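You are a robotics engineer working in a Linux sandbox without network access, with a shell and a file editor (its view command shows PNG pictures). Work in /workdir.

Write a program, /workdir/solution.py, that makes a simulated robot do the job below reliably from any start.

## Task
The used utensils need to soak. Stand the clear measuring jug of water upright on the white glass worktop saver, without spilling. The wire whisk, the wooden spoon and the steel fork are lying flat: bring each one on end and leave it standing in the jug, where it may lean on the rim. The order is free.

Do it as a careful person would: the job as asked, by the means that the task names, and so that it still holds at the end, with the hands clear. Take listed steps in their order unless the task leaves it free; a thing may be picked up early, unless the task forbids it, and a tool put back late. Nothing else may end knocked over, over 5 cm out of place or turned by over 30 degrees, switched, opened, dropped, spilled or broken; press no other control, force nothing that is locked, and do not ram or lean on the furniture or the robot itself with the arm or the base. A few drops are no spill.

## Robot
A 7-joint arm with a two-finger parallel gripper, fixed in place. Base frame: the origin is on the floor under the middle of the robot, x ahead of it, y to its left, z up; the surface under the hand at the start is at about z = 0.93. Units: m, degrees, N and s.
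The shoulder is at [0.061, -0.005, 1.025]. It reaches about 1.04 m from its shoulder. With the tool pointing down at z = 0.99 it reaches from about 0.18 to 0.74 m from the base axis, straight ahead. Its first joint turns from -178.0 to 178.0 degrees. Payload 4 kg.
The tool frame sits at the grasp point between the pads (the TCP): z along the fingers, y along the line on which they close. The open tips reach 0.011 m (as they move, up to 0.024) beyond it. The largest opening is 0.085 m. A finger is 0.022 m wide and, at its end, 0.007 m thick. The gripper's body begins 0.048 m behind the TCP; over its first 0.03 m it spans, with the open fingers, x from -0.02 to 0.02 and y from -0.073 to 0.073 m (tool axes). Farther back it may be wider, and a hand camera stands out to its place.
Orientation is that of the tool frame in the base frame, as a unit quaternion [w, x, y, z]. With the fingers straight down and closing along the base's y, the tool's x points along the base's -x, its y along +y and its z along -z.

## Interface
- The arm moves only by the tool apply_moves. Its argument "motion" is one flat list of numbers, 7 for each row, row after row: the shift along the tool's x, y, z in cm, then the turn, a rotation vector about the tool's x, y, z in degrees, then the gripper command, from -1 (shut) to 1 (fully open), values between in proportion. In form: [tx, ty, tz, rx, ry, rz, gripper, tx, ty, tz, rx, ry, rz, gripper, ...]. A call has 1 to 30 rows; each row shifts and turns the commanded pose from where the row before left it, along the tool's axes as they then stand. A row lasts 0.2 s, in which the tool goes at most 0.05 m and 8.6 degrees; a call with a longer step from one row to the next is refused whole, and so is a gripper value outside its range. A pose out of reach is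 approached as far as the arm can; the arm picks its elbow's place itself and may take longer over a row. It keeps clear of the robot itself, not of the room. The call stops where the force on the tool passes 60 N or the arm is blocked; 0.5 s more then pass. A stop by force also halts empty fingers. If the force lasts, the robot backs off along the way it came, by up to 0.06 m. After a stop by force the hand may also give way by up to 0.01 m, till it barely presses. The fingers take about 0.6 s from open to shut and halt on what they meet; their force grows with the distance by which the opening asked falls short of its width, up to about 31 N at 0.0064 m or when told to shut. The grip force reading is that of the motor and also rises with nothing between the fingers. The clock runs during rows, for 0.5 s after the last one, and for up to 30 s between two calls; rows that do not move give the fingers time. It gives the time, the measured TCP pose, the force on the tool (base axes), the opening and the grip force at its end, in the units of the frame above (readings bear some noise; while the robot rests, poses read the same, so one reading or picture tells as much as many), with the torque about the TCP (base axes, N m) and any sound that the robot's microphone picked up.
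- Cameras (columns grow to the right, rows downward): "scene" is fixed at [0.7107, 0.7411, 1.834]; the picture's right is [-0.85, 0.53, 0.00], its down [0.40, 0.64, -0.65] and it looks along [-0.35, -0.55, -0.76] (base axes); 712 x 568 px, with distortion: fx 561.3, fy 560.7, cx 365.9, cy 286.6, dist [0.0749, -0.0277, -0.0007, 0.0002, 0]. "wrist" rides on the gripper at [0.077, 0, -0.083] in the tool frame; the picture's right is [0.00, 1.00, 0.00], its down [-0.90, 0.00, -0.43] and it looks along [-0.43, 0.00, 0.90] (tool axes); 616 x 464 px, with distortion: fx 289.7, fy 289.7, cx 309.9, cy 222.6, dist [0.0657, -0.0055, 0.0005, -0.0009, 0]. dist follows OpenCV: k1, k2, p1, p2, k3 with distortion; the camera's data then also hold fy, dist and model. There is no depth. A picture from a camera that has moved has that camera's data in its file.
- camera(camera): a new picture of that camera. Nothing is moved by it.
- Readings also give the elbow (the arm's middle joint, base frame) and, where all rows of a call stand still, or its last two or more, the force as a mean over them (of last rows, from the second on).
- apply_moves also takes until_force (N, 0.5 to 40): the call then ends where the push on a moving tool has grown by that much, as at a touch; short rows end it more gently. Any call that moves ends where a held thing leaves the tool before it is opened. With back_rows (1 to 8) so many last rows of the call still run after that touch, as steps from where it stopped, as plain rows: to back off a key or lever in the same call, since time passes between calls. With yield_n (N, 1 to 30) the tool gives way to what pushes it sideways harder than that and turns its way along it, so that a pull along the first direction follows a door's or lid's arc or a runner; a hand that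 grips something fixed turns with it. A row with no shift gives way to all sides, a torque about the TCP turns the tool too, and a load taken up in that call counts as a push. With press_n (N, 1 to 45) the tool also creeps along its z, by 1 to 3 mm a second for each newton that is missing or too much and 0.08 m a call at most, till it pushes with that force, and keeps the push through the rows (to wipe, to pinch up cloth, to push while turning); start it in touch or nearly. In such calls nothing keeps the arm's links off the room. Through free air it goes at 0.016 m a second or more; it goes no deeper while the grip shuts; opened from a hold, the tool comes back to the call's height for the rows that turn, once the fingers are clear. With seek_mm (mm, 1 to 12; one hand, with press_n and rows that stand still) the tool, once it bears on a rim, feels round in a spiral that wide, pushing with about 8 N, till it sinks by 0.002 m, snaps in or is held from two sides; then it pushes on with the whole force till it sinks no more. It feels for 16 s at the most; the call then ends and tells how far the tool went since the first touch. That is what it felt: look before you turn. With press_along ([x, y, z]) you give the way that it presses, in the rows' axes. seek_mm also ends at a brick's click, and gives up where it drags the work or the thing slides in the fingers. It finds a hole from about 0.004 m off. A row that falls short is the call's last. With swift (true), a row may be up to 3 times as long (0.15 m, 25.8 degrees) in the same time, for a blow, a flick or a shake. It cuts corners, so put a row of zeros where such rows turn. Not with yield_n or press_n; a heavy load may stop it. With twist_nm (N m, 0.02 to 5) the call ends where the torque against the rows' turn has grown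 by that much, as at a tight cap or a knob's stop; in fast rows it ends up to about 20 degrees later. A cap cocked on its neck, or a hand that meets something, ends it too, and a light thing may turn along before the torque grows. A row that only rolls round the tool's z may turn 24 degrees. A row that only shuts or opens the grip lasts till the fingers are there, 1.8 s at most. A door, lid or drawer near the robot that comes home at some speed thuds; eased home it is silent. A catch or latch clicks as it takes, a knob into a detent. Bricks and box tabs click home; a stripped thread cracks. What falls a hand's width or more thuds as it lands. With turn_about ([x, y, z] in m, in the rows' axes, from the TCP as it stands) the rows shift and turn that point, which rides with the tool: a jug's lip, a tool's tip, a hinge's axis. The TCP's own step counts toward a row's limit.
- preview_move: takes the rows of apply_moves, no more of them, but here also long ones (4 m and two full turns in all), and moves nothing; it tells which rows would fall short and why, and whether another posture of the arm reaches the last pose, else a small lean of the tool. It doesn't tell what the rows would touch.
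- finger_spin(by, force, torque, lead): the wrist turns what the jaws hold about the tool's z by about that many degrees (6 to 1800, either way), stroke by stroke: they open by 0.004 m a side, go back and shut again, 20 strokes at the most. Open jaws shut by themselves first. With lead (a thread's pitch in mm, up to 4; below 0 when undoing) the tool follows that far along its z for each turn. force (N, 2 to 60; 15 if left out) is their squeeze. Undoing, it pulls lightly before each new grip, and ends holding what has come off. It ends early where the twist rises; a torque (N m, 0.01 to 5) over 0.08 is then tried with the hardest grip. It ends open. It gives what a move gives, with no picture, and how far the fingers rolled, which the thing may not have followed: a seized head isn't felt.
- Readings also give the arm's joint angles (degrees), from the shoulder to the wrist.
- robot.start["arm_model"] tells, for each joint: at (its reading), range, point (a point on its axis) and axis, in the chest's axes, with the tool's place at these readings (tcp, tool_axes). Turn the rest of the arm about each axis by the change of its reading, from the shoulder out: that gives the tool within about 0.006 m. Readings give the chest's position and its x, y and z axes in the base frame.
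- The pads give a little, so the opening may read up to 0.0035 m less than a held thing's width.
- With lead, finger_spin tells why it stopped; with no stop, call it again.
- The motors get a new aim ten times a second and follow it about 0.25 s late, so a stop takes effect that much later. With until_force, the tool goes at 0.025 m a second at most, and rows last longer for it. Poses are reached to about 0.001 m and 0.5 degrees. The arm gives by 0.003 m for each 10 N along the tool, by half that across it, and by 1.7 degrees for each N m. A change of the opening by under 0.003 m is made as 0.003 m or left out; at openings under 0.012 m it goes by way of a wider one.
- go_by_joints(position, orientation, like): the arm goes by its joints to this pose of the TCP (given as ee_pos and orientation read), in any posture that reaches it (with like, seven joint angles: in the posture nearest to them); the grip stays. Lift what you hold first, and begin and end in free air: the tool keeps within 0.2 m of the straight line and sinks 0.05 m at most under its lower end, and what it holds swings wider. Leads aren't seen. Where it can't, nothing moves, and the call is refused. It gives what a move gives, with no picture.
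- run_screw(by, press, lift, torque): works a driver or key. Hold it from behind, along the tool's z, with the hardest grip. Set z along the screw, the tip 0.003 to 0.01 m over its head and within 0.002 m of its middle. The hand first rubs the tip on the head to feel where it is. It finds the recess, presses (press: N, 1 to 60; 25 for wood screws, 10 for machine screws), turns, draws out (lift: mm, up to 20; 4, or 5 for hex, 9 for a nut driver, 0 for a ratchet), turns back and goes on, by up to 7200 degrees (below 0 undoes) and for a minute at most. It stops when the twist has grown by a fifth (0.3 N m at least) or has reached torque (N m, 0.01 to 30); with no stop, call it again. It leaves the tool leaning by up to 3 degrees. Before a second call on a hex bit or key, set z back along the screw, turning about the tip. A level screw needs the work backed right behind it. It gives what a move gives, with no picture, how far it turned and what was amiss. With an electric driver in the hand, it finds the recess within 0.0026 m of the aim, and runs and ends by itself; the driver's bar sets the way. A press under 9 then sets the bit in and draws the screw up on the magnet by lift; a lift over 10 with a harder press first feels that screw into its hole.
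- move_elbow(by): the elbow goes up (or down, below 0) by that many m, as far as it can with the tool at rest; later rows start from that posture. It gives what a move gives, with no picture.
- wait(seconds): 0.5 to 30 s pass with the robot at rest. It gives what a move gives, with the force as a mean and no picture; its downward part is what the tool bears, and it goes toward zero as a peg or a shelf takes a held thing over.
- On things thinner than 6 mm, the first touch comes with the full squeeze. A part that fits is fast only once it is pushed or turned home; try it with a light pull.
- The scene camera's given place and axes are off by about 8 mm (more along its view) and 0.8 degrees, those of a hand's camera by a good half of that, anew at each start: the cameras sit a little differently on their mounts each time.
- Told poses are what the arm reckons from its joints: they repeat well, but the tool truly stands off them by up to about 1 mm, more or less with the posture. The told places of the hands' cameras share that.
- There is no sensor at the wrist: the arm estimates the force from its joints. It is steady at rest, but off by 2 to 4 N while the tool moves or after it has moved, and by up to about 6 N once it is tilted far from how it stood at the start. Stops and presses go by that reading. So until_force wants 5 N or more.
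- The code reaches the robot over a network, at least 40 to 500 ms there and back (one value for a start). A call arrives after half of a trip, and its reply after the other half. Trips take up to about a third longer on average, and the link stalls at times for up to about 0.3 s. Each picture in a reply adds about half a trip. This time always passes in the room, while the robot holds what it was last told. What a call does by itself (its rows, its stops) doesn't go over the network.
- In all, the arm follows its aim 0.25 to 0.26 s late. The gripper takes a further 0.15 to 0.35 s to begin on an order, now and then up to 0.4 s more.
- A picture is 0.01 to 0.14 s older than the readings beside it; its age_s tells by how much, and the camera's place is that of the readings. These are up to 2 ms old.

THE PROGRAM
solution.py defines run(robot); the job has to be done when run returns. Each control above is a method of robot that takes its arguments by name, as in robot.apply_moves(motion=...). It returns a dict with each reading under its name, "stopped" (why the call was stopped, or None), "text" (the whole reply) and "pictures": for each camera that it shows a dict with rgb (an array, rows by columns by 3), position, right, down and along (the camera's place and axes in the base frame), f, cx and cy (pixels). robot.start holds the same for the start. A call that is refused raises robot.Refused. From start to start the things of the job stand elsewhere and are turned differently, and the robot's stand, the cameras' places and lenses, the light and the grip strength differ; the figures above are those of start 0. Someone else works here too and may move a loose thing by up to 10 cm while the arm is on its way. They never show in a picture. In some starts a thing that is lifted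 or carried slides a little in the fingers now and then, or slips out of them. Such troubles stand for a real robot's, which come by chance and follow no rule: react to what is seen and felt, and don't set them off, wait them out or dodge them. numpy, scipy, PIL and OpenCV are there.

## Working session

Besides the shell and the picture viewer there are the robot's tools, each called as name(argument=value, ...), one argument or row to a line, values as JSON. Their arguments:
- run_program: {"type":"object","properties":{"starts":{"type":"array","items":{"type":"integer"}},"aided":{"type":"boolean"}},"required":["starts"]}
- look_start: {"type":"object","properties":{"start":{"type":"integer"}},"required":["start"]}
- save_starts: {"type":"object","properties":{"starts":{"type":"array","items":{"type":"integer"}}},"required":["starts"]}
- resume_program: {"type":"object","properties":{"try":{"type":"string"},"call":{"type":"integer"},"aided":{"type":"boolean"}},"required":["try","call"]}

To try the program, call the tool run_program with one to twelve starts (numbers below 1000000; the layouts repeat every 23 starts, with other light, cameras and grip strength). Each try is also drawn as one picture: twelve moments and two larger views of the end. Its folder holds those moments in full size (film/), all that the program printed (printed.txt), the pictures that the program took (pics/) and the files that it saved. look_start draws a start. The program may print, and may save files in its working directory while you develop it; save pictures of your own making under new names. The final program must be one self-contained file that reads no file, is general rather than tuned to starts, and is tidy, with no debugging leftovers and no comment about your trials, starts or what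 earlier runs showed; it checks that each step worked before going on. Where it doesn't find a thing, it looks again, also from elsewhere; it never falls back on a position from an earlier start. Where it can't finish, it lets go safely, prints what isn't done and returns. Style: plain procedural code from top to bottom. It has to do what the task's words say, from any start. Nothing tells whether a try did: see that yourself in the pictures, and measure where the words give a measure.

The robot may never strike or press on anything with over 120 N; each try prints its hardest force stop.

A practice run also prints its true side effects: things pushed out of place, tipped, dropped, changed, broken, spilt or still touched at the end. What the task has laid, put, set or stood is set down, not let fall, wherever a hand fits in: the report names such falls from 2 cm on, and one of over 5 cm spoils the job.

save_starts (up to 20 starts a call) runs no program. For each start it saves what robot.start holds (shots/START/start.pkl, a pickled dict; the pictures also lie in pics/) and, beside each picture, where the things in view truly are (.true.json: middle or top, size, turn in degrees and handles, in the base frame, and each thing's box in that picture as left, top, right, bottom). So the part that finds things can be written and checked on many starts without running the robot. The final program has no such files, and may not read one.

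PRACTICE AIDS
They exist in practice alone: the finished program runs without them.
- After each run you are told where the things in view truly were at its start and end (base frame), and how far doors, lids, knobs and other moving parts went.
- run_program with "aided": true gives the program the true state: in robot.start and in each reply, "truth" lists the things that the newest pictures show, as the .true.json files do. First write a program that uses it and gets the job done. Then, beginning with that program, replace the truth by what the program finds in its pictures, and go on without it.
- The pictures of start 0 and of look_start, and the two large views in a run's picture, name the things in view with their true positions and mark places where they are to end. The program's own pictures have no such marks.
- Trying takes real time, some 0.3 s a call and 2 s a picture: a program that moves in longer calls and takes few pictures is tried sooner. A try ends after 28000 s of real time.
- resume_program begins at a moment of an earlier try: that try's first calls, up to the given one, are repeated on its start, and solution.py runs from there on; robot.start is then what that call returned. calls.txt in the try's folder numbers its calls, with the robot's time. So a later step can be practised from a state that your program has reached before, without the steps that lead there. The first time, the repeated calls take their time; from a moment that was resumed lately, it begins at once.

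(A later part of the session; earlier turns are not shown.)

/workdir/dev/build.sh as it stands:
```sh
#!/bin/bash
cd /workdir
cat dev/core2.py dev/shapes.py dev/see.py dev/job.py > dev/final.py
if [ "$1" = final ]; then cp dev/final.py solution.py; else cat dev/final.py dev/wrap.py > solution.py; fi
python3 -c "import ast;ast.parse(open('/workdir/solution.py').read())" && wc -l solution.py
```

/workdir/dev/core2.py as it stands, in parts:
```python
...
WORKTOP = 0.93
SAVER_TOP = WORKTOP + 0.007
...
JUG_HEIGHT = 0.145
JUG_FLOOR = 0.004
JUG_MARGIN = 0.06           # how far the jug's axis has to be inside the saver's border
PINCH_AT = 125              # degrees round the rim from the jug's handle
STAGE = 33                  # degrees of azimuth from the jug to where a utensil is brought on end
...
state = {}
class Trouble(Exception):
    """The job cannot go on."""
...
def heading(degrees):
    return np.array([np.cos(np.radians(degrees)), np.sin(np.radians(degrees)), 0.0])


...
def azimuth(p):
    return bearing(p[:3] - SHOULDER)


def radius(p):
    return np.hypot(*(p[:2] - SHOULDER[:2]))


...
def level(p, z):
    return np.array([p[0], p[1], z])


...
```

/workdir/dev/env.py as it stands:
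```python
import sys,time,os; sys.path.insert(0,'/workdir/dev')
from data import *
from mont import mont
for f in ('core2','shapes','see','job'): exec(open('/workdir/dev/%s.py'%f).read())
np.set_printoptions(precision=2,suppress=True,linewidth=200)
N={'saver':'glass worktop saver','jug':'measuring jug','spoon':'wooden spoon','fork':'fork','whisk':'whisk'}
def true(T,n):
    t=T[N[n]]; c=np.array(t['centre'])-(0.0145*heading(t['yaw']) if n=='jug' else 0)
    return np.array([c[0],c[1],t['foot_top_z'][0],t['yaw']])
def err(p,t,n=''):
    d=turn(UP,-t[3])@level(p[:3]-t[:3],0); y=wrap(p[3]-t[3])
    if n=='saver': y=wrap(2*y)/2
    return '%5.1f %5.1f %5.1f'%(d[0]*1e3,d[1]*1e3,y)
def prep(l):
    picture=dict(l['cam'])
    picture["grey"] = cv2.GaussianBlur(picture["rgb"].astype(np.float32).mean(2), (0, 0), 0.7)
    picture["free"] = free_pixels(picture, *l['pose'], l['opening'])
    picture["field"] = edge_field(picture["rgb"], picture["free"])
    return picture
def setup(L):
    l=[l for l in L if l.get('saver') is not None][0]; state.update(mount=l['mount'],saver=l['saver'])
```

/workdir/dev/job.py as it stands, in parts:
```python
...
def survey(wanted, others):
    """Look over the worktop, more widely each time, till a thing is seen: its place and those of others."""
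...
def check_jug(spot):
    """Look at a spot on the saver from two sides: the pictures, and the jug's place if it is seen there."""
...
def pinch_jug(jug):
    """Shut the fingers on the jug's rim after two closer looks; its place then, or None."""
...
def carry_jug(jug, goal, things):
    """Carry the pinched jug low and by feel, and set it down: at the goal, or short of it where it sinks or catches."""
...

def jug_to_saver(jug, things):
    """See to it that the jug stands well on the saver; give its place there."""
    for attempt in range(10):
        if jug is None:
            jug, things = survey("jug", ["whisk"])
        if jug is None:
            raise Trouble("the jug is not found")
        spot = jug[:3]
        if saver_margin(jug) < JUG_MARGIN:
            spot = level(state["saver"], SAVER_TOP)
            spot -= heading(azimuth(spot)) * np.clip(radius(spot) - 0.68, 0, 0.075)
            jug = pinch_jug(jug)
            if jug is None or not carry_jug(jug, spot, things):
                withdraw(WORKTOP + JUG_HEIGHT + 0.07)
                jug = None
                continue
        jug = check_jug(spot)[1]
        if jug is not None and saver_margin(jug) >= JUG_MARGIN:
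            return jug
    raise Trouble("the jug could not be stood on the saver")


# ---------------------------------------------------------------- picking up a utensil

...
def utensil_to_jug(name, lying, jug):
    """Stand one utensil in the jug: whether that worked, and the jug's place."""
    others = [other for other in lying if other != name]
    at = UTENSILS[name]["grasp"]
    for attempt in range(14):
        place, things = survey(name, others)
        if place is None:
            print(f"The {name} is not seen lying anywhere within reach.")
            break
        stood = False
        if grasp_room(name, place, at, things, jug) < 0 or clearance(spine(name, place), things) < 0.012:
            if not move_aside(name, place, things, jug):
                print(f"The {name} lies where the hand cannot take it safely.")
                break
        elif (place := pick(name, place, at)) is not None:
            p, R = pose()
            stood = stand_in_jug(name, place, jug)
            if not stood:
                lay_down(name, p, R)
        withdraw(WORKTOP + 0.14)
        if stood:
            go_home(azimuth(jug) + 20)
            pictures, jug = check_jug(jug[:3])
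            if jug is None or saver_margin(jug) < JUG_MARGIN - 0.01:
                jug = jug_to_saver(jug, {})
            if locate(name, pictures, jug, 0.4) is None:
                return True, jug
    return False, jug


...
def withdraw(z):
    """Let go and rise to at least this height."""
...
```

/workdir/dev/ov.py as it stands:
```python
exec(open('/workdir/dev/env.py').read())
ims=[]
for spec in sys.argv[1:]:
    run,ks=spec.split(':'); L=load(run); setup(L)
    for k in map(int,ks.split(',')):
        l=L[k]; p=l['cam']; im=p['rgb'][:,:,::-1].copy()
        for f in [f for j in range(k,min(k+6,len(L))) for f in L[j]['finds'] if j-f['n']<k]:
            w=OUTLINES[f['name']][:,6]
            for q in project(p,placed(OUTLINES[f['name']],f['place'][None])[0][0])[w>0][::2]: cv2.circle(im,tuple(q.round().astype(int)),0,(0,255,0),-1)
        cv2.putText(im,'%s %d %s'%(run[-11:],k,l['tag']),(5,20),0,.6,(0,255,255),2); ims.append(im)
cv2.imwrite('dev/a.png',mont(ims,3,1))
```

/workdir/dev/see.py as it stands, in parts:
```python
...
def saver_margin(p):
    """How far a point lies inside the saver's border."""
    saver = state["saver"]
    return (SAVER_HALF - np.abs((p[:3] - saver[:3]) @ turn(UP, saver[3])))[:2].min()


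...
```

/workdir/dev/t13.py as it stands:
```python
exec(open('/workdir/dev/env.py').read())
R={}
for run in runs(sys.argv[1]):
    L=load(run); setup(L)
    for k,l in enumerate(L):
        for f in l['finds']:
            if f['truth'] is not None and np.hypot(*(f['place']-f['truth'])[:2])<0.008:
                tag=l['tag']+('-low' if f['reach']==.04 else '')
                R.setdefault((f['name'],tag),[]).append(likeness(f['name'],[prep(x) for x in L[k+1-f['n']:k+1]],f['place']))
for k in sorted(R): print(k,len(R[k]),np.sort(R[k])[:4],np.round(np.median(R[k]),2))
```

```bash
cd /workdir; python3 - <<'E'
p='/workdir/dev/job.py'; s=open(p).read()
def sub(a,b):
    global s
    assert s.count(a)==1,(s.count(a),a); s=s.replace(a,b)
a=s.index('def jug_to_saver'); b=s.index('# ---------------------------------------------------------------- picking up')
s=s[:a]+'''def jug_goal():
    """The middle of the saver, or somewhat nearer where that is a long reach."""
    middle = level(state["saver"], SAVER_TOP)
    return middle - heading(azimuth(middle)) * np.clip(radius(middle) - 0.68, 0, 0.065)


def at_goal(jug):
    return jug is not None and np.hypot(*(jug[:3] - jug_goal())[:2]) < 0.025


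def jug_to_saver(jug, things):
    """See to it that the jug stands well on the saver; give its place there."""
    for attempt in range(10):
        if jug is None:
            jug, things = survey("jug", ["whisk"])
        if jug is None:
            raise Trouble("the jug is not found")
        if not at_goal(jug):
            jug = pinch_jug(jug)
            if jug is None or not carry_jug(jug, jug_goal(), things):
                withdraw(WORKTOP + JUG_HEIGHT + 0.07)
                jug = None
                continue
        jug = check_jug(jug_goal())[1]
        if at_goal(jug):
            return jug
    raise Trouble("the jug could not be stood on the saver")


'''+s[b:]
sub("saver_margin(jug) < JUG_MARGIN - 0.01:","saver_margin(jug) < JUG_FOOT:")
open(p,'w').write(s)
p='/workdir/dev/core2.py'; s=open(p).read()
sub('''JUG_MARGIN = 0.06           # how far the jug's axis has to be inside the saver's border\n''','''JUG_FOOT = 0.052            # the radius of its bottom\n''')
open(p,'w').write(s)
E
dev/build.sh
```

```text
986 solution.py
```

run_program(
  starts=[7,13,15,16,17,18],
  aided=true,
)

```text
start 7: the program ran to its end; ended at 422 s after 181 calls; force stops 0; side effects: none; picture: runs/033_start7/film.png
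truly, at the start (base frame, m): measuring jug middle [0.31, -0.082, 1.002], turned 172.0 degrees; glass worktop saver middle [0.65, -0.158, 0.933], turned -7.0 degrees; whisk middle [0.45, 0.15, 0.957], turned 180.0 degrees; wooden spoon middle [0.349, 0.297, 0.938], turned -162.0 degrees; fork middle [0.26, 0.491, 0.935], turned -74.0 degrees
truly, at the end (base frame, m): measuring jug middle [0.661, -0.145, 1.009], turned 39.0 degrees; glass worktop saver middle [0.65, -0.158, 0.933], turned -7.0 degrees; whisk middle [0.671, -0.129, 1.065], turned -134.0 degrees; wooden spoon middle [0.695, -0.176, 1.087], turned 152.0 degrees; fork middle [0.636, -0.107, 1.035], turned -75.0 degrees
truly, parts that move: lower microwave door turns from 0 (shut) to 100 (open) degrees: 0 at the start, 0 to 0 on the way, 0 at the end; lower microwave power dial turns from 0 (shut) to 180 (open) degrees: 180 at the start, 180 to 180 on the way, 180 at the end; blind slat turns from -2 (shut) to 62 (open) degrees: 0 at the start, 0 to 0 on the way, 0 at the end; blind slat turns from -2 (shut) to 62 (open) degrees: 0 at the start, 0 to 0 on the way, 0 at the end; blind slat turns from -2 (shut) to 62 (open) degrees: 0 at the start, 0 to 0 on the way, 0 at the end; blind slat turns from -2 (shut) to 62 (open) degrees: 0 at the start, 0 to 0 on the way, 0 at the end; blind slat turns from -2 (shut) to 62 (open) degrees: 0 at the start, 0 to 0 on the way, 0 at the end; blind slat turns from -2 (shut) to 62 (open) degrees: 0 at the start, 0 to 0 on the way, 0 at the end
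Done: the jug is on the saver with all three utensils in it.
416.0 END  | sp r50 a-9 z2..299 L13 | fo r51 a120 z3..193 | wh r34 a66 z-12..267 L33

start 13: the program ran to its end; ended at 523 s after 251 calls; force stops 0; side effects: none; picture: runs/033_start13/film.png
truly, at the start (base frame, m): measuring jug middle [0.337, -0.105, 1.002], turned 125.0 degrees; glass worktop saver middle [0.718, -0.175, 0.933], turned -179.0 degrees; whisk middle [0.433, 0.156, 0.957], turned 17.0 degrees; wooden spoon middle [0.379, 0.332, 0.938], turned -9.0 degrees; fork middle [0.477, 0.461, 0.935], turned -22.0 degrees
truly, at the end (base frame, m): measuring jug middle [0.729, -0.164, 1.009], turned 39.0 degrees; glass worktop saver middle [0.718, -0.175, 0.933], turned -179.0 degrees; whisk middle [0.74, -0.149, 1.065], turned -134.0 degrees; wooden spoon middle [0.764, -0.196, 1.089], turned 154.0 degrees; fork middle [0.707, -0.129, 1.035], turned -75.0 degrees
truly, parts that move: upper microwave door turns from 0 (shut) to 100 (open) degrees: 0 at the start, 0 to 0 on the way, 0 at the end; lower microwave door turns from 0 (shut) to 100 (open) degrees: 0 at the start, 0 to 0 on the way, 0 at the end; lower microwave power dial turns from 0 (shut) to 180 (open) degrees: 180 at the start, 180 to 180 on the way, 180 at the end; lower microwave timer dial turns from 0 (shut) to 300 (open) degrees: 0 at the start, 0 to 0 on the way, 0 at the end; blind slat turns from -2 (shut) to 62 (open) degrees: 0 at the start, 0 to 0 on the way, 0 at the end; blind slat turns from -2 (shut) to 62 (open) degrees: 0 at the start, 0 to 0 on the way, 0 at the end; blind slat turns from -2 (shut) to 62 (open) degrees: 0 at the start, 0 to 0 on the way, 0 at the end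; blind slat turns from -2 (shut) to 62 (open) degrees: 0 at the start, 0 to 0 on the way, 0 at the end
 75.2 < carry_jug  False [ 0.326 -0.177  1.147] open 0.0399
 84.8 locate whisk survey #10 0.51 next 0.41 err -216.8 -124.1 -104.9 NONE
121.9 < carry_jug  False [ 0.396 -0.186  1.129] open 0.0399
133.1 locate whisk survey #14 0.42 next 0.39 err -217.0 -122.9 -105.3 NONE
164.2 < carry_jug  False [ 0.391 -0.187  1.146] open 0.0399
173.6 locate whisk survey #18 0.42 next 0.41 err -216.6 -123.4 -105.2 NONE
Done: the jug is on the saver with all three utensils in it.
517.3 END  | sp r50 a-10 z3..301 L9 | fo r47 a119 z3..192 | wh r34 a65 z-12..268 L33

start 15: the program ran to its end; ended at 452 s after 205 calls; force stops 0; side effects: none; picture: runs/033_start15/film.png
truly, at the start (base frame, m): measuring jug middle [0.434, -0.093, 1.002], turned 151.0 degrees; glass worktop saver middle [0.718, -0.175, 0.933], turned -179.0 degrees; whisk middle [0.424, 0.162, 0.957], turned 17.0 degrees; wooden spoon middle [0.394, 0.316, 0.938], turned -162.0 degrees; fork middle [0.503, 0.512, 0.935], turned 174.0 degrees
truly, at the end (base frame, m): measuring jug middle [0.73, -0.163, 1.009], turned 38.0 degrees; glass worktop saver middle [0.718, -0.175, 0.933], turned -179.0 degrees; whisk middle [0.741, -0.146, 1.065], turned -134.0 degrees; wooden spoon middle [0.765, -0.191, 1.088], turned 151.0 degrees; fork middle [0.707, -0.124, 1.035], turned -75.0 degrees
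truly, parts that move: upper microwave door turns from 0 (shut) to 100 (open) degrees: 0 at the start, 0 to 0 on the way, 0 at the end; lower microwave door turns from 0 (shut) to 100 (open) degrees: 0 at the start, 0 to 0 on the way, 0 at the end; lower microwave power dial turns from 0 (shut) to 180 (open) degrees: 180 at the start, 180 to 180 on the way, 180 at the end; lower microwave timer dial turns from 0 (shut) to 300 (open) degrees: 0 at the start, 0 to 0 on the way, 0 at the end; blind slat turns from -2 (shut) to 62 (open) degrees: 0 at the start, 0 to 0 on the way, 0 at the end; blind slat turns from -2 (shut) to 62 (open) degrees: 0 at the start, 0 to 0 on the way, 0 at the end; blind slat turns from -2 (shut) to 62 (open) degrees: 0 at the start, 0 to 0 on the way, 0 at the end; blind slat turns from -2 (shut) to 62 (open) degrees: 0 at the start, 0 to 0 on the way, 0 at the end
238.6 < move_aside fork True [0.464 0.455 0.955] open 0.0316
Done: the jug is on the saver with all three utensils in it.
446.3 END  | sp r47 a-9 z2..300 L11 | fo r50 a122 z3..193 | wh r32 a68 z-12..267 L33

start 16: the program ran to its end; ended at 433 s after 180 calls; force stops 0; side effects: none; picture: runs/033_start16/film.png
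truly, at the start (base frame, m): measuring jug middle [0.399, -0.147, 1.002], turned 138.0 degrees; glass worktop saver middle [0.768, -0.175, 0.933], turned -179.0 degrees; whisk middle [0.565, 0.252, 0.957], turned 87.0 degrees; wooden spoon middle [0.383, 0.425, 0.938], turned 76.0 degrees; fork middle [0.501, 0.514, 0.935], turned 71.0 degrees
truly, at the end (base frame, m): measuring jug middle [0.733, -0.153, 1.009], turned 40.0 degrees; glass worktop saver middle [0.768, -0.175, 0.933], turned -179.0 degrees; whisk middle [0.735, -0.129, 1.064], turned -117.0 degrees; wooden spoon middle [0.768, -0.183, 1.089], turned 156.0 degrees; fork middle [0.709, -0.117, 1.035], turned -73.0 degrees
truly, parts that move: upper microwave door turns from 0 (shut) to 100 (open) degrees: 0 at the start, 0 to 0 on the way, 0 at the end; lower microwave door turns from 0 (shut) to 100 (open) degrees: 0 at the start, 0 to 0 on the way, 0 at the end; lower microwave power dial turns from 0 (shut) to 180 (open) degrees: 180 at the start, 180 to 180 on the way, 180 at the end; lower microwave timer dial turns from 0 (shut) to 300 (open) degrees: 0 at the start, 0 to 0 on the way, 0 at the end; blind slat turns from -2 (shut) to 62 (open) degrees: 0 at the start, 0 to 0 on the way, 0 at the end
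355.2 in hand whisk [-6.6 -1.   0.9] call 154
Done: the jug is on the saver with all three utensils in it.
426.4 END  | sp r49 a-8 z3..301 L10 | fo r49 a120 z3..193 | wh r38 a85 z-15..268 L30

start 17: the program ran to its end; ended at 567 s after 217 calls; force stops 0; side effects: none; picture: runs/033_start17/film.png
truly, at the start (base frame, m): measuring jug middle [0.382, -0.009, 1.002], turned 100.0 degrees; glass worktop saver middle [0.718, -0.175, 0.933], turned -179.0 degrees; whisk middle [0.428, 0.189, 0.957], turned 17.0 degrees; wooden spoon middle [0.465, 0.361, 0.938], turned 5.0 degrees; fork middle [0.511, 0.501, 0.935], turned 148.0 degrees
truly, at the end (base frame, m): measuring jug middle [0.731, -0.165, 1.009], turned 38.0 degrees; glass worktop saver middle [0.718, -0.175, 0.933], turned -179.0 degrees; whisk middle [0.745, -0.161, 1.067], turned -148.0 degrees; wooden spoon middle [0.765, -0.195, 1.089], turned 159.0 degrees; fork middle [0.709, -0.129, 1.035], turned -75.0 degrees
truly, parts that move: upper microwave door turns from 0 (shut) to 100 (open) degrees: 0 at the start, 0 to 0 on the way, 0 at the end; lower microwave door turns from 0 (shut) to 100 (open) degrees: 0 at the start, 0 to 0 on the way, 0 at the end; lower microwave power dial turns from 0 (shut) to 180 (open) degrees: 180 at the start, 180 to 180 on the way, 180 at the end; lower microwave timer dial turns from 0 (shut) to 300 (open) degrees: 0 at the start, 0 to 0 on the way, 0 at the end; blind slat turns from -2 (shut) to 62 (open) degrees: 0 at the start, 0 to 0 on the way, 0 at the end; blind slat turns from -2 (shut) to 62 (open) degrees: 0 at the start, 0 to 0 on the way, 0 at the end; blind slat turns from -2 (shut) to 62 (open) degrees: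 0 at the start, 0 to 0 on the way, 0 at the end; blind slat turns from -2 (shut) to 62 (open) degrees: 0 at the start, 0 to 0 on the way, 0 at the end
167.3 STOP : the held thing left the tool; th [0.447 0.305 1.05 ]
169.4 < stand_in_jug spoon False [0.447 0.305 1.05 ] open 0.0
417.4 locate whisk pick #32 0.11 next 0.11 err -9.0 80.0 -6.6 NONE
417.4 < pick whisk False [0.349 0.163 0.989] open 0.0851
Done: the jug is on the saver with all three utensils in it.
560.5 END  | sp r48 a-8 z3..302 L7 | fo r48 a119 z3..192 | wh r28 a47 z-14..275 L36

start 18: the program ran to its end; ended at 462 s after 224 calls; force stops 0; side effects: none; picture: runs/033_start18/film.png
truly, at the start (base frame, m): measuring jug middle [0.369, -0.205, 1.002], turned -141.0 degrees; glass worktop saver middle [0.718, -0.175, 0.933], turned -179.0 degrees; whisk middle [0.528, 0.248, 0.957], turned -1.0 degrees; wooden spoon middle [0.551, 0.41, 0.938], turned -141.0 degrees; fork middle [0.294, 0.483, 0.935], turned 84.0 degrees; upper microwave door middle [0.564, -0.517, 1.314], turned to 0.0 degrees (shut 0.0, open 100.0); lower microwave door middle [0.525, -0.514, 1.062], turned to 0.0 degrees (shut 0.0, open 100.0)
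truly, at the end (base frame, m): measuring jug middle [0.729, -0.166, 1.009], turned 39.0 degrees; glass worktop saver middle [0.718, -0.175, 0.933], turned -179.0 degrees; whisk middle [0.739, -0.149, 1.065], turned -133.0 degrees; wooden spoon middle [0.763, -0.197, 1.088], turned 156.0 degrees; fork middle [0.705, -0.128, 1.035], turned -75.0 degrees
truly, parts that move: upper microwave door turns from 0 (shut) to 100 (open) degrees: 0 at the start, 0 to 0 on the way, 0 at the end; lower microwave door turns from 0 (shut) to 100 (open) degrees: 0 at the start, 0 to 0 on the way, 0 at the end; upper microwave power dial turns from 0 (shut) to 180 (open) degrees: 180 at the start, 180 to 180 on the way, 180 at the end; lower microwave timer dial turns from 0 (shut) to 300 (open) degrees: 0 at the start, 0 to 0 on the way, 0 at the end; lower microwave power dial turns from 0 (shut) to 180 (open) degrees: 180 at the start, 180 to 180 on the way, 180 at the end; blind slat turns from -2 (shut) to 62 (open) degrees: 0 at the start, 0 to 0 on the way, 0 at the end; blind slat turns from -2 (shut) to 62 (open) degrees: 0 at the start, 0 to 0 on the way, 0 at the end; blind slat turns from -2 (shut) to 62 (open) degrees: 0 at the start, 0 to 0 on the way, 0 at the end
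144.8 < move_aside spoon True [0.488 0.37  0.954] open 0.0357
171.5 locate spoon pick #18 0.22 next 0.15 err -2.3 31.0 12.7 NONE
171.5 < pick spoon False [0.562 0.43  0.989] open 0.0847
Done: the jug is on the saver with all three utensils in it.
456.1 END  | sp r50 a-9 z2..300 L11 | fo r50 a120 z3..193 | wh r35 a67 z-12..267 L32
```

```bash
cd /workdir; grep -E "F \[|carry_jug" runs/033_start13/trace.txt | cut -c1-120; for s in 7 15 16 17 18; do echo start $s; grep -E "F \[" runs/033_start$s/trace.txt | awk '{printf "%s%s%s %s t%s %s| ", $3,$4,$5,$6,$7,$8} END{print ""}'; done
```

```text
 65.8 > carry_jug  call 31
 67.4    F [-0.1, -0.5, -3.0] 0.0032 0 stopped in row 3: th
 71.0    F [0.4, 0.3, -4.4] 0.0032 0 stopped in row 3: th
 75.2 < carry_jug  False [ 0.326 -0.177  1.147] open 0.0399
107.6 > carry_jug  call 54
109.2    F [-1.3, -0.4, -5.7] 0.0032 1 
113.0    F [0.2, 0.3, -6.7] 0.0032 1 stopped in row 2: th
116.2    F [0.2, 0.3, -4.8] 0.0032 0 stopped in row 11: t
121.9 < carry_jug  False [ 0.396 -0.186  1.129] open 0.0399
154.7 > carry_jug  call 80
156.3    F [2.3, 1.2, 3.1] 0.0032 0 stopped in row 2: th
159.8    F [1.6, 0.5, 1.1] 0.0032 1 stopped in row 4: th
164.2 < carry_jug  False [ 0.391 -0.187  1.146] open 0.0399
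194.6 > carry_jug  call 103
196.1    F [0.5, 0.9, -6.0] 0.0032 0 
200.2    F [-0.2, 0.3, -6.3] 0.0032 0 
204.1    F [-0.4, 0.2, -5.3] 0.0032 0 
208.2    F [-0.9, 0.9, -5.7] 0.0032 0 
209.5    F [1.4, -0.1, -2.5] 0.0032 0 stopped in row 9: th
216.5 < carry_jug  True [ 0.513 -0.117  1.174] open 0.0399
start 7
[-2.4,1.8,-6.5] 0.0036 t1 | [-1.0,0.3,-6.6] 0.0036 t3 | [-0.4,0.1,-5.9] 0.0036 t3 | [-2.6,-1.1,-5.4] 0.0036 t2 | [-1.8,0.7,-7.6] 0.0036 t1 | [-1.3,-1.3,-6.9] 0.0036 t1 | [1.6,-0.8,-3.5] 0.0036 t0 stopped| 
start 15
[-2.0,0.1,-7.8] 0.0043 t2 | [-0.9,-1.0,-7.6] 0.0043 t3 | [-0.2,-0.4,-7.2] 0.0043 t3 | [-1.0,-0.3,-6.7] 0.0043 t2 | [-0.5,-0.9,-8.1] 0.0043 t0 | [0.8,-1.2,-3.6] 0.0043 t0 stopped| 
start 16
[-0.5,-2.6,-6.0] 0.0036 t2 | [0.1,-2.2,-6.8] 0.0036 t2 | [-0.6,-0.2,-7.3] 0.0036 t2 | [-0.1,-0.4,-6.0] 0.0036 t0 | [1.1,-1.2,-8.9] 0.0036 t0 | [-0.5,-0.8,-3.8] 0.0036 t1 stopped| 
start 17
[-0.1,1.4,-6.8] 0.0035 t0 | [-0.1,1.0,-5.8] 0.0035 t0 | [0.1,0.3,-5.8] 0.0035 t0 | [-0.5,1.4,-4.6] 0.0035 t0 | [0.7,0.7,-2.3] 0.0035 t1 stopped| 
start 18
[0.4,-1.0,-5.6] 0.0034 t2 | [0.2,-0.7,-7.1] 0.0034 t3 | [-0.7,-0.2,-6.5] 0.0034 t4 | [0.3,-0.3,-5.7] 0.0034 t4 | [-0.4,-1.5,-5.9] 0.0034 t4 | [-0.1,-1.9,-6.5] 0.0034 t3 | [0.4,-1.9,-5.6] 0.0034 t1 | [0.9,-1.9,-6.2] 0.0034 t1 | [1.6,-1.4,-3.3] 0.0034 t1 stopped| 
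```

```bash
cd /workdir; for s in 16 17; do grep -A18 "in hand whisk" runs/033_start$s/trace.txt | cut -c1-200; done
```

```text
355.2 in hand whisk [-6.6 -1.   0.9] call 154
355.2    apply_moves [-0. -1.  2.]   | sp r48 a-7 z3..301 L10 | fo r50 a120 z3..193 | wh r8 a111 z6..302 L8
364.0    apply_moves [0. 1. 5.] stopped in row 10: t  | sp r48 a-7 z3..301 L10 | fo r50 a120 z3..193 | wh r8 a111 z-1..295 L9
366.8    apply_moves [0. 0. 2.]   | sp r48 a-7 z3..301 L10 | fo r50 a120 z3..193 | wh r8 a111 z1..298 L9
368.0    apply_moves [-1. -1.  4.]   | sp r48 a-7 z3..301 L10 | fo r50 a120 z3..193 | wh r32 a65 z-5..285 L26
371.2 lowered whisk True foot z 8.3  | sp r48 a-7 z3..301 L10 | fo r50 a120 z3..193 | wh r32 a65 z-5..285 L26
371.2    apply_moves [1. 0. 4.]   | sp r48 a-7 z3..301 L10 | fo r50 a120 z3..193 | wh r48 a72 z20..282 L41
373.2    wait [ 1. -0.  3.]   | sp r48 a-7 z3..301 L10 | fo r50 a120 z3..193 | wh r48 a75 z21..282 L42
380.0    apply_moves [ 2. -0.  3.]   | sp r48 a-7 z3..301 L10 | fo r50 a120 z3..193 | wh r45 a79 z20..290 L37
381.8    apply_moves [ 0. -2.  4.]   | sp r48 a-7 z3..301 L10 | fo r49 a120 z3..193 | wh r51 a78 z22..283 L41
383.2    wait [-0. -2.  4.]   | sp r49 a-8 z3..301 L10 | fo r49 a120 z3..193 | wh r38 a85 z-15..268 L30
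390.0    apply_moves [ 0. -1.  3.]   | sp r49 a-8 z3..301 L10 | fo r49 a120 z3..193 | wh r38 a85 z-15..268 L30
391.6    apply_moves [ 0. -2.  2.]   | sp r49 a-8 z3..301 L10 | fo r49 a120 z3..193 | wh r38 a85 z-15..268 L30
392.8    wait [ 0. -3.  3.]   | sp r49 a-8 z3..301 L10 | fo r49 a120 z3..193 | wh r38 a85 z-15..268 L30
399.6    apply_moves [ 0. -2.  4.]   | sp r49 a-8 z3..301 L10 | fo r49 a120 z3..193 | wh r38 a85 z-15..268 L30
402.4    apply_moves [ 0. -2.  2.]   | sp r49 a-8 z3..301 L10 | fo r49 a120 z3..193 | wh r38 a85 z-15..268 L30
404.2    apply_moves [ 1. -3. -0.]   | sp r49 a-8 z3..301 L10 | fo r49 a120 z3..193 | wh r38 a85 z-15..268 L30
407.7 < stand_in_jug whisk True [0.514 0.157 1.22 ] open 0.0852
407.7     q [ 14  28 -14  37   8 115 -48]
483.9 in hand whisk [ 0.  -0.3  1.7] call 191
483.9    apply_moves [1. 3. 1.]   | sp r48 a-8 z3..302 L7 | fo r48 a119 z3..192 | wh r7 a-73 z14..308 L13
493.0    apply_moves [2. 3. 2.] stopped in row 14: t  | sp r48 a-8 z3..302 L7 | fo r48 a119 z3..192 | wh r7 a-65 z1..294 L13
496.8    apply_moves [2. 1. 0.]   | sp r48 a-8 z3..302 L7 | fo r48 a119 z3..192 | wh r7 a-73 z4..297 L14
498.2    apply_moves [ 2.  2. -1.]   | sp r48 a-8 z3..302 L7 | fo r48 a119 z3..192 | wh r27 a46 z-4..288 L31
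501.6 lowered whisk True foot z -1.0  | sp r48 a-8 z3..302 L7 | fo r48 a119 z3..192 | wh r27 a46 z-4..288 L31
501.6    apply_moves [2. 2. 0.]   | sp r48 a-8 z3..302 L7 | fo r48 a119 z3..192 | wh r43 a58 z21..290 L46
503.8    wait [2. 2. 0.]   | sp r48 a-8 z3..302 L7 | fo r48 a119 z3..192 | wh r28 a47 z-14..275 L36
510.8    apply_moves [0. 2. 1.]   | sp r48 a-8 z3..302 L7 | fo r48 a119 z3..192 | wh r28 a47 z-14..275 L36
512.8    apply_moves [ 2.  3. -0.]   | sp r48 a-8 z3..302 L7 | fo r48 a119 z3..192 | wh r28 a47 z-14..275 L36
514.3    wait [ 2.  2. -0.]   | sp r48 a-8 z3..302 L7 | fo r48 a119 z3..192 | wh r28 a47 z-14..275 L36
521.2    apply_moves [1. 2. 2.]   | sp r48 a-8 z3..302 L7 | fo r48 a119 z3..192 | wh r28 a47 z-14..275 L36
523.0    apply_moves [0. 1. 0.]   | sp r48 a-8 z3..302 L7 | fo r48 a119 z3..192 | wh r28 a47 z-14..275 L36
524.6    wait [0. 1. 0.]   | sp r48 a-8 z3..302 L7 | fo r48 a119 z3..192 | wh r28 a47 z-14..275 L36
531.5    apply_moves [-0.  2.  2.]   | sp r48 a-8 z3..302 L7 | fo r48 a119 z3..192 | wh r28 a47 z-14..275 L36
534.4    apply_moves [2. 2. 2.]   | sp r48 a-8 z3..302 L7 | fo r48 a119 z3..192 | wh r28 a47 z-14..275 L36
536.4    apply_moves [-1.  0.  1.]   | sp r48 a-8 z3..302 L7 | fo r48 a119 z3..192 | wh r28 a47 z-14..275 L36
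540.2 < stand_in_jug whisk True [0.518 0.15  1.22 ] open 0.0851
540.2     q [ 31  28  32  38 -16 116 -36]
```

```bash
cd /workdir; sed -i 's/for attempt in range(10):/for attempt in range(14):/' dev/job.py; dev/build.sh
```

```text
986 solution.py
```

run_program(
  starts=[42,43,45,46,50,55,58,60,67],
  aided=true,
)

```text
start 42: the program ran to its end; ended at 458 s after 201 calls; force stops 0; side effects: none; picture: runs/034_start42/film.png
truly, at the start (base frame, m): measuring jug middle [0.434, -0.14, 1.002], turned 87.0 degrees; glass worktop saver middle [0.718, -0.175, 0.933], turned -179.0 degrees; whisk middle [0.453, 0.136, 0.957], turned -3.0 degrees; wooden spoon middle [0.41, 0.301, 0.938], turned 168.0 degrees; fork middle [0.448, 0.514, 0.935], turned 178.0 degrees
truly, at the end (base frame, m): measuring jug middle [0.73, -0.163, 1.009], turned 41.0 degrees; glass worktop saver middle [0.718, -0.175, 0.933], turned -179.0 degrees; whisk middle [0.74, -0.146, 1.064], turned -130.0 degrees; wooden spoon middle [0.766, -0.193, 1.089], turned 153.0 degrees; fork middle [0.709, -0.127, 1.035], turned -75.0 degrees
truly, parts that move: upper microwave door turns from 0 (shut) to 100 (open) degrees: 0 at the start, 0 to 0 on the way, 0 at the end; lower microwave door turns from 0 (shut) to 100 (open) degrees: 0 at the start, 0 to 0 on the way, 0 at the end; lower microwave power dial turns from 0 (shut) to 180 (open) degrees: 180 at the start, 180 to 180 on the way, 180 at the end; lower microwave timer dial turns from 0 (shut) to 300 (open) degrees: 0 at the start, 0 to 0 on the way, 0 at the end; blind slat turns from -2 (shut) to 62 (open) degrees: 0 at the start, 0 to 0 on the way, 0 at the end; blind slat turns from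 -2 (shut) to 62 (open) degrees: 0 at the start, 0 to 0 on the way, 0 at the end; blind slat turns from -2 (shut) to 62 (open) degrees: 0 at the start, 0 to 0 on the way, 0 at the end; blind slat turns from -2 (shut) to 62 (open) degrees: 0 at the start, 0 to 0 on the way, 0 at the end
320.8 STOP : the held thing left the tool; th [0.382 0.106 1.05 ]
322.6 < stand_in_jug whisk False [0.382 0.106 1.05 ] open 0.0
Done: the jug is on the saver with all three utensils in it.
452.1 END  | sp r49 a-8 z3..302 L8 | fo r48 a119 z3..192 | wh r34 a70 z-13..268 L32

start 43: the program ran to its end; ended at 429 s after 198 calls; force stops 0; side effects: none; picture: runs/034_start43/film.png
truly, at the start (base frame, m): measuring jug middle [0.366, -0.009, 1.002], turned -105.0 degrees; glass worktop saver middle [0.723, -0.054, 0.933], turned -2.0 degrees; whisk middle [0.449, 0.223, 0.957], turned -3.0 degrees; wooden spoon middle [0.424, 0.35, 0.938], turned 15.0 degrees; fork middle [0.423, 0.494, 0.935], turned -30.0 degrees
truly, at the end (base frame, m): measuring jug middle [0.734, -0.043, 1.009], turned 50.0 degrees; glass worktop saver middle [0.723, -0.054, 0.933], turned -2.0 degrees; whisk middle [0.743, -0.026, 1.065], turned -124.0 degrees; wooden spoon middle [0.774, -0.067, 1.087], turned 167.0 degrees; fork middle [0.706, -0.01, 1.035], turned -66.0 degrees
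truly, parts that move: upper microwave door turns from 0 (shut) to 100 (open) degrees: 0 at the start, 0 to 0 on the way, 0 at the end; upper microwave timer dial turns from 0 (shut) to 300 (open) degrees: 0 at the start, 0 to 0 on the way, 0 at the end; upper microwave power dial turns from 0 (shut) to 180 (open) degrees: 180 at the start, 180 to 180 on the way, 180 at the end; lower microwave door turns from 0 (shut) to 100 (open) degrees: 0 at the start, 0 to 0 on the way, 0 at the end; lower microwave power dial turns from 0 (shut) to 180 (open) degrees: 180 at the start, 180 to 180 on the way, 180 at the end; lower microwave timer dial turns from 0 (shut) to 300 (open) degrees: 0 at the start, 0 to 0 on the way, 0 at the end; blind slat turns from -2 (shut) to 62 (open) degrees: 0 at the start, 0 to 0 on the way, 0 at the end; blind slat turns from -2 (shut) to 62 (open) degrees: 0 at the start, 0 to 0 on the way, 0 at the end
223.9 locate fork pick #21 0.27 next 0.12 err -5.9 7.8 -10.1 
223.9 < pick fork False [0.359 0.531 0.99 ] open 0.0848
Done: the jug is on the saver with all three utensils in it.
423.0 END  | sp r48 a-8 z2..299 L12 | fo r51 a119 z3..193 | wh r34 a67 z-12..268 L33

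start 45: the program ran to its end; ended at 391 s after 185 calls; force stops 0; side effects: none; picture: runs/034_start45/film.png
truly, at the start (base frame, m): measuring jug middle [0.431, 0.031, 1.002], turned -124.0 degrees; glass worktop saver middle [0.718, -0.175, 0.933], turned -179.0 degrees; whisk middle [0.5, 0.2, 0.957], turned 180.0 degrees; wooden spoon middle [0.526, 0.313, 0.938], turned 173.0 degrees; fork middle [0.363, 0.457, 0.935], turned 35.0 degrees
truly, at the end (base frame, m): measuring jug middle [0.728, -0.168, 1.009], turned 40.0 degrees; glass worktop saver middle [0.718, -0.175, 0.933], turned -179.0 degrees; whisk middle [0.738, -0.15, 1.064], turned -131.0 degrees; wooden spoon middle [0.762, -0.201, 1.089], turned 156.0 degrees; fork middle [0.705, -0.131, 1.035], turned -75.0 degrees
truly, parts that move: upper microwave door turns from 0 (shut) to 100 (open) degrees: 0 at the start, 0 to 0 on the way, 0 at the end; upper microwave timer dial turns from 0 (shut) to 300 (open) degrees: 0 at the start, 0 to 0 on the way, 0 at the end; lower microwave door turns from 0 (shut) to 100 (open) degrees: 0 at the start, 0 to 0 on the way, 0 at the end; lower microwave power dial turns from 0 (shut) to 180 (open) degrees: 180 at the start, 180 to 180 on the way, 180 at the end; lower microwave timer dial turns from 0 (shut) to 300 (open) degrees: 0 at the start, 0 to 0 on the way, 0 at the end; blind slat turns from -2 (shut) to 62 (open) degrees: 0 at the start, 0 to 0 on the way, 0 at the end; blind slat turns from -2 (shut) to 62 (open) degrees: 0 at the start, 0 to 0 on the way, 0 at the end; blind slat turns from -2 (shut) to 62 (open) degrees: 0 at the start, 0 to 0 on the way, 0 at the end
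Done: the jug is on the saver with all three utensils in it.
385.0 END  | sp r48 a-10 z3..300 L10 | fo r52 a121 z3..193 | wh r36 a74 z-13..267 L32

start 46: the program ran to its end; ended at 455 s after 224 calls; force stops 0; side effects: none; picture: runs/034_start46/film.png
truly, at the start (base frame, m): measuring jug middle [0.408, 0.009, 1.002], turned 86.0 degrees; glass worktop saver middle [0.668, -0.225, 0.933], turned -179.0 degrees; whisk middle [0.241, 0.098, 0.957], turned 89.0 degrees; wooden spoon middle [0.411, 0.317, 0.938], turned 0.0 degrees; fork middle [0.308, 0.537, 0.935], turned 176.0 degrees
truly, at the end (base frame, m): measuring jug middle [0.684, -0.216, 1.009], turned 34.0 degrees; glass worktop saver middle [0.668, -0.225, 0.933], turned -179.0 degrees; whisk middle [0.701, -0.213, 1.066], turned -155.0 degrees; wooden spoon middle [0.715, -0.251, 1.088], turned 147.0 degrees; fork middle [0.665, -0.176, 1.035], turned -81.0 degrees
truly, parts that move: upper microwave door turns from 0 (shut) to 100 (open) degrees: 0 at the start, 0 to 0 on the way, 0 at the end; lower microwave door turns from 0 (shut) to 100 (open) degrees: 0 at the start, 0 to 0 on the way, 0 at the end; lower microwave power dial turns from 0 (shut) to 180 (open) degrees: 180 at the start, 180 to 180 on the way, 180 at the end; blind slat turns from -2 (shut) to 62 (open) degrees: 0 at the start, 0 to 0 on the way, 0 at the end; blind slat turns from -2 (shut) to 62 (open) degrees: 0 at the start, 0 to 0 on the way, 0 at the end; blind slat turns from -2 (shut) to 62 (open) degrees: 0 at the start, 0 to 0 on the way, 0 at the end
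110.0 locate fork survey #12 0.51 next 0.43 err -10.4 -1.1 -0.3 NONE
303.5 STOP : the held thing left the tool; th [0.452 0.086 1.062]
305.0 < stand_in_jug whisk False [0.452 0.086 1.062] open 0.0
336.0 STOP : the held thing left the tool; th [0.43  0.083 1.05 ]
337.7 < stand_in_jug whisk False [0.43  0.083 1.05 ] open 0.0
Done: the jug is on the saver with all three utensils in it.
449.0 END  | sp r48 a-11 z2..301 L10 | fo r51 a121 z3..193 | wh r30 a47 z-15..273 L34

start 50: the program ran to its end; ended at 440 s after 201 calls; force stops 0; side effects: none; picture: runs/034_start50/film.png
truly, at the start (base frame, m): measuring jug middle [0.443, -0.075, 1.002], turned 93.0 degrees; glass worktop saver middle [0.768, -0.225, 0.933], turned -179.0 degrees; whisk middle [0.598, 0.175, 0.957], turned 14.0 degrees; wooden spoon middle [0.496, 0.326, 0.938], turned -164.0 degrees; fork middle [0.416, 0.497, 0.935], turned 55.0 degrees
truly, at the end (base frame, m): measuring jug middle [0.722, -0.2, 1.009], turned 36.0 degrees; glass worktop saver middle [0.768, -0.225, 0.933], turned -179.0 degrees; whisk middle [0.734, -0.185, 1.065], turned -137.0 degrees; wooden spoon middle [0.753, -0.235, 1.088], turned 134.0 degrees; fork middle [0.702, -0.161, 1.035], turned -78.0 degrees
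truly, parts that move: upper microwave door turns from 0 (shut) to 100 (open) degrees: 0 at the start, 0 to 0 on the way, 0 at the end; lower microwave door turns from 0 (shut) to 100 (open) degrees: 0 at the start, 0 to 0 on the way, 0 at the end; lower microwave power dial turns from 0 (shut) to 180 (open) degrees: 180 at the start, 180 to 180 on the way, 180 at the end; blind slat turns from -2 (shut) to 62 (open) degrees: 0 at the start, 0 to 0 on the way, 0 at the end; blind slat turns from -2 (shut) to 62 (open) degrees: 0 at the start, 0 to 0 on the way, 0 at the end; blind slat turns from -2 (shut) to 62 (open) degrees: 0 at the start, 0 to 0 on the way, 0 at the end; blind slat turns from -2 (shut) to 62 (open) degrees: 0 at the start, 0 to 0 on the way, 0 at the end; blind slat turns from -2 (shut) to 62 (open) degrees: 0 at the start, 0 to 0 on the way, 0 at the end
 76.9 < carry_jug  False [ 0.397 -0.126  1.146] open 0.04
Done: the jug is on the saver with all three utensils in it.
434.0 END  | sp r47 a-13 z1..301 L12 | fo r51 a120 z3..193 | wh r33 a68 z-12..268 L33

start 55: the program ran to its end; ended at 526 s after 244 calls; force stops 0; side effects: none; picture: runs/034_start55/film.png
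truly, at the start (base frame, m): measuring jug middle [0.359, -0.275, 1.002], turned 10.0 degrees; glass worktop saver middle [0.668, -0.225, 0.933], turned -179.0 degrees; whisk middle [0.42, 0.121, 0.957], turned 2.0 degrees; wooden spoon middle [0.457, 0.319, 0.938], turned -132.0 degrees; fork middle [0.513, 0.479, 0.935], turned -178.0 degrees
truly, at the end (base frame, m): measuring jug middle [0.68, -0.218, 1.009], turned 33.0 degrees; glass worktop saver middle [0.668, -0.225, 0.933], turned -179.0 degrees; whisk middle [0.692, -0.203, 1.065], turned -141.0 degrees; wooden spoon middle [0.71, -0.253, 1.088], turned 148.0 degrees; fork middle [0.661, -0.177, 1.035], turned -81.0 degrees
truly, parts that move: upper microwave door turns from 0 (shut) to 100 (open) degrees: 0 at the start, 0 to 0 on the way, 0 at the end; lower microwave door turns from 0 (shut) to 100 (open) degrees: 0 at the start, 0 to 0 on the way, 0 at the end; upper microwave power dial turns from 0 (shut) to 180 (open) degrees: 180 at the start, 180 to 180 on the way, 180 at the end; lower microwave power dial turns from 0 (shut) to 180 (open) degrees: 180 at the start, 180 to 180 on the way, 180 at the end; blind slat turns from -2 (shut) to 62 (open) degrees: 0 at the start, 0 to 0 on the way, 0 at the end; blind slat turns from -2 (shut) to 62 (open) degrees: 0 at the start, 0 to 0 on the way, 0 at the end; blind slat turns from -2 (shut) to 62 (open) degrees: 0 at the start, 0 to 0 on the way, 0 at the end; blind slat turns from -2 (shut) to 62 (open) degrees: 0 at the start, 0 to 0 on the way, 0 at the end
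 66.6 < pinch_jug  False [ 0.303 -0.238  1.095] open 0.0404
 79.0 locate whisk survey #10 0.41 next 0.39 err 80.2 -652.9 -144.7 NONE
271.7 < move_aside fork True [0.492 0.398 0.954] open 0.0316
392.1 STOP : the held thing left the tool; th [0.336 0.101 1.   ]
393.0 < stand_in_jug whisk False [0.336 0.101 1.   ] open 0.0
Done: the jug is on the saver with all three utensils in it.
519.7 END  | sp r49 a-12 z2..300 L11 | fo r50 a119 z3..193 | wh r34 a66 z-12..268 L32

start 58: the program ran to its end; ended at 406 s after 179 calls; force stops 0; side effects: none; picture: runs/034_start58/film.png
truly, at the start (base frame, m): measuring jug middle [0.392, -0.059, 1.002], turned -43.0 degrees; glass worktop saver middle [0.718, -0.175, 0.933], turned -179.0 degrees; whisk middle [0.556, 0.216, 0.957], turned -3.0 degrees; wooden spoon middle [0.415, 0.341, 0.938], turned -160.0 degrees; fork middle [0.453, 0.482, 0.935], turned -20.0 degrees
truly, at the end (base frame, m): measuring jug middle [0.73, -0.167, 1.009], turned 39.0 degrees; glass worktop saver middle [0.718, -0.175, 0.933], turned -179.0 degrees; whisk middle [0.741, -0.151, 1.065], turned -133.0 degrees; wooden spoon middle [0.764, -0.199, 1.088], turned 151.0 degrees; fork middle [0.709, -0.128, 1.035], turned -74.0 degrees
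truly, parts that move: upper microwave door turns from 0 (shut) to 100 (open) degrees: 0 at the start, 0 to 0 on the way, 0 at the end; lower microwave door turns from 0 (shut) to 100 (open) degrees: 0 at the start, 0 to 0 on the way, 0 at the end; lower microwave power dial turns from 0 (shut) to 180 (open) degrees: 180 at the start, 180 to 180 on the way, 180 at the end; lower microwave timer dial turns from 0 (shut) to 300 (open) degrees: 0 at the start, 0 to 0 on the way, 0 at the end; blind slat turns from -2 (shut) to 62 (open) degrees: 0 at the start, 0 to 0 on the way, 0 at the end; blind slat turns from -2 (shut) to 62 (open) degrees: 0 at the start, 0 to 0 on the way, 0 at the end; blind slat turns from -2 (shut) to 62 (open) degrees: 0 at the start, 0 to 0 on the way, 0 at the end
Done: the jug is on the saver with all three utensils in it.
400.6 END  | sp r47 a-9 z2..299 L13 | fo r53 a119 z3..193 | wh r34 a71 z-12..268 L33

start 60: the program ran to its end; ended at 489 s after 204 calls; force stops 0; side effects: none; picture: runs/034_start60/film.png
truly, at the start (base frame, m): measuring jug middle [0.424, -0.161, 1.002], turned -17.0 degrees; glass worktop saver middle [0.768, -0.175, 0.933], turned -179.0 degrees; whisk middle [0.561, 0.13, 0.957], turned 19.0 degrees; wooden spoon middle [0.49, 0.323, 0.938], turned -4.0 degrees; fork middle [0.571, 0.467, 0.935], turned -113.0 degrees
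truly, at the end (base frame, m): measuring jug middle [0.732, -0.156, 1.009], turned 40.0 degrees; glass worktop saver middle [0.768, -0.175, 0.933], turned -179.0 degrees; whisk middle [0.743, -0.141, 1.065], turned -134.0 degrees; wooden spoon middle [0.766, -0.188, 1.088], turned 157.0 degrees; fork middle [0.707, -0.118, 1.035], turned -74.0 degrees
truly, parts that move: upper microwave door turns from 0 (shut) to 100 (open) degrees: 0 at the start, 0 to 0 on the way, 0 at the end; lower microwave door turns from 0 (shut) to 100 (open) degrees: 0 at the start, 0 to 0 on the way, 0 at the end; lower microwave power dial turns from 0 (shut) to 180 (open) degrees: 180 at the start, 180 to 180 on the way, 180 at the end; lower microwave timer dial turns from 0 (shut) to 300 (open) degrees: 0 at the start, 0 to 0 on the way, 0 at the end; blind slat turns from -2 (shut) to 62 (open) degrees: 0 at the start, 0 to 0 on the way, 0 at the end
261.5 < move_aside fork True [0.482 0.388 0.955] open 0.0316
Done: the jug is on the saver with all three utensils in it.
482.4 END  | sp r49 a-10 z2..299 L11 | fo r52 a120 z3..193 | wh r34 a65 z-12..268 L33

start 67: the program ran to its end; ended at 483 s after 221 calls; force stops 0; side effects: none; picture: runs/034_start67/film.png
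truly, at the start (base frame, m): measuring jug middle [0.127, -0.354, 1.002], turned 121.0 degrees; glass worktop saver middle [0.384, -0.631, 0.933], turned 136.0 degrees; whisk middle [0.392, -0.16, 0.956], turned -43.0 degrees; wooden spoon middle [0.513, -0.104, 0.938], turned -50.0 degrees; fork middle [0.634, 0.039, 0.935], turned -38.0 degrees
truly, at the end (base frame, m): measuring jug middle [0.387, -0.607, 1.009], turned -8.0 degrees; glass worktop saver middle [0.384, -0.631, 0.933], turned 136.0 degrees; whisk middle [0.406, -0.604, 1.065], turned 179.0 degrees; wooden spoon middle [0.386, -0.654, 1.087], turned 107.0 degrees; fork middle [0.398, -0.563, 1.035], turned -123.0 degrees
truly, parts that move: upper microwave door turns from 0 (shut) to 100 (open) degrees: 0 at the start, 0 to 0 on the way, 0 at the end; lower microwave door turns from 0 (shut) to 100 (open) degrees: 0 at the start, 0 to 0 on the way, 0 at the end; lower microwave power dial turns from 0 (shut) to 180 (open) degrees: 180 at the start, 180 to 180 on the way, 180 at the end; lower microwave timer dial turns from 0 (shut) to 300 (open) degrees: 0 at the start, 0 to 0 on the way, 0 at the end; upper microwave timer dial turns from 0 (shut) to 300 (open) degrees: 0 at the start, 0 to 0 on the way, 0 at the end; blind slat turns from -2 (shut) to 62 (open) degrees: 0 at the start, 0 to 0 on the way, 0 at the end; blind slat turns from -2 (shut) to 62 (open) degrees: 0 at the start, 0 to 0 on the way, 0 at the end; blind slat turns from -2 (shut) to 62 (open) degrees: 0 at the start, 0 to 0 on the way, 0 at the end
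409.8 locate whisk check_jug #31 0.54 next 0.38 err 387.3 172.7 -167.1 
424.5 locate whisk survey #33 0.44 next 0.31 err 151.5 -628.8 92.8 NONE
444.2 locate whisk survey #38 0.46 next 0.41 err 337.6 141.9 -7.5 NONE
468.3 locate whisk survey #44 0.47 next 0.43 err 349.7 187.9 171.9 NONE
The whisk is not seen lying anywhere within reach.
Not done: whisk
477.0 END  | sp r50 a-9 z2..298 L12 | fo r51 a120 z3..193 | wh r35 a66 z-12..268 L32
```

```bash
cd /workdir; sed -n 1,16p runs/034_start55/trace.txt | cut -c1-140; python3 dev/ov.py runs/034_start67:30,31,37 runs/034_start55:8,9,10; python3 dev/t13.py 'runs/03[34]*'
```

```text
 40.4 locate jug get_bearings #6 0.81 next 0.00 err 0.8 -0.9 1.1 
 40.4 locate whisk get_bearings #6 0.81 next 0.46 err -2.0 -0.8 1.1 
 40.4 > pinch_jug  call 22
 56.5 locate jug pinch_jug #7 0.90 next 0.00 err -0.0 -0.3 1.2 
 61.6 locate jug pinch_jug #8 0.49 next 0.00 err -0.3 0.7 -0.4 
 66.6 < pinch_jug  False [ 0.303 -0.238  1.095] open 0.0404
 66.6     q [-37  -1   8  99   0  76 -24]
 79.0 locate jug survey #10 0.85 next 0.00 err 0.8 -1.1 1.0 
 79.0 locate whisk survey #10 0.41 next 0.39 err 80.2 -652.9 -144.7 NONE
 79.0 > pinch_jug  call 40
 90.5 locate jug pinch_jug #11 0.89 next 0.00 err 0.3 -0.4 0.7 
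 95.5 locate jug pinch_jug #12 0.49 next 0.00 err 1.2 2.5 -4.9 
102.0 < pinch_jug  True [ 0.304 -0.238  1.063] open 0.0036
102.0     q [-25   1  21 103  -2  72 -77]
102.0 > carry_jug  call 49
103.7    F [-1.7, 0.7, -5.1] 0.0036 1 
('fork', 'pick') 19 [0.72 0.75 0.75 0.75] 0.77
('fork', 'pick-low') 18 [0.52 0.66 0.67 0.68] 0.7
('fork', 'survey') 36 [0.61 0.67 0.68 0.68] 0.75
('jug', 'check_jug') 60 [0.27 0.29 0.3  0.32] 0.46
('jug', 'get_bearings') 15 [0.64 0.66 0.69 0.72] 0.81
('jug', 'pinch_jug') 20 [0.83 0.86 0.86 0.86] 0.87
('jug', 'pinch_jug-low') 20 [0.49 0.49 0.52 0.55] 0.61
('jug', 'stand_in_jug') 45 [0.35 0.35 0.36 0.37] 0.5
('jug', 'survey') 5 [0.74 0.85 0.86 0.86] 0.86
('spoon', 'pick') 18 [0.75 0.87 0.9  0.91] 0.93
('spoon', 'pick-low') 17 [0.49 0.56 0.57 0.59] 0.65
('spoon', 'survey') 18 [0.95 0.95 0.96 0.96] 0.97
('whisk', 'get_bearings') 15 [0.67 0.71 0.72 0.75] 0.81
('whisk', 'pick') 20 [0.64 0.65 0.71 0.71] 0.78
('whisk', 'pick-low') 19 [0.47 0.48 0.49 0.5 ] 0.54
('whisk', 'survey') 58 [0.58 0.6  0.61 0.63] 0.74
```

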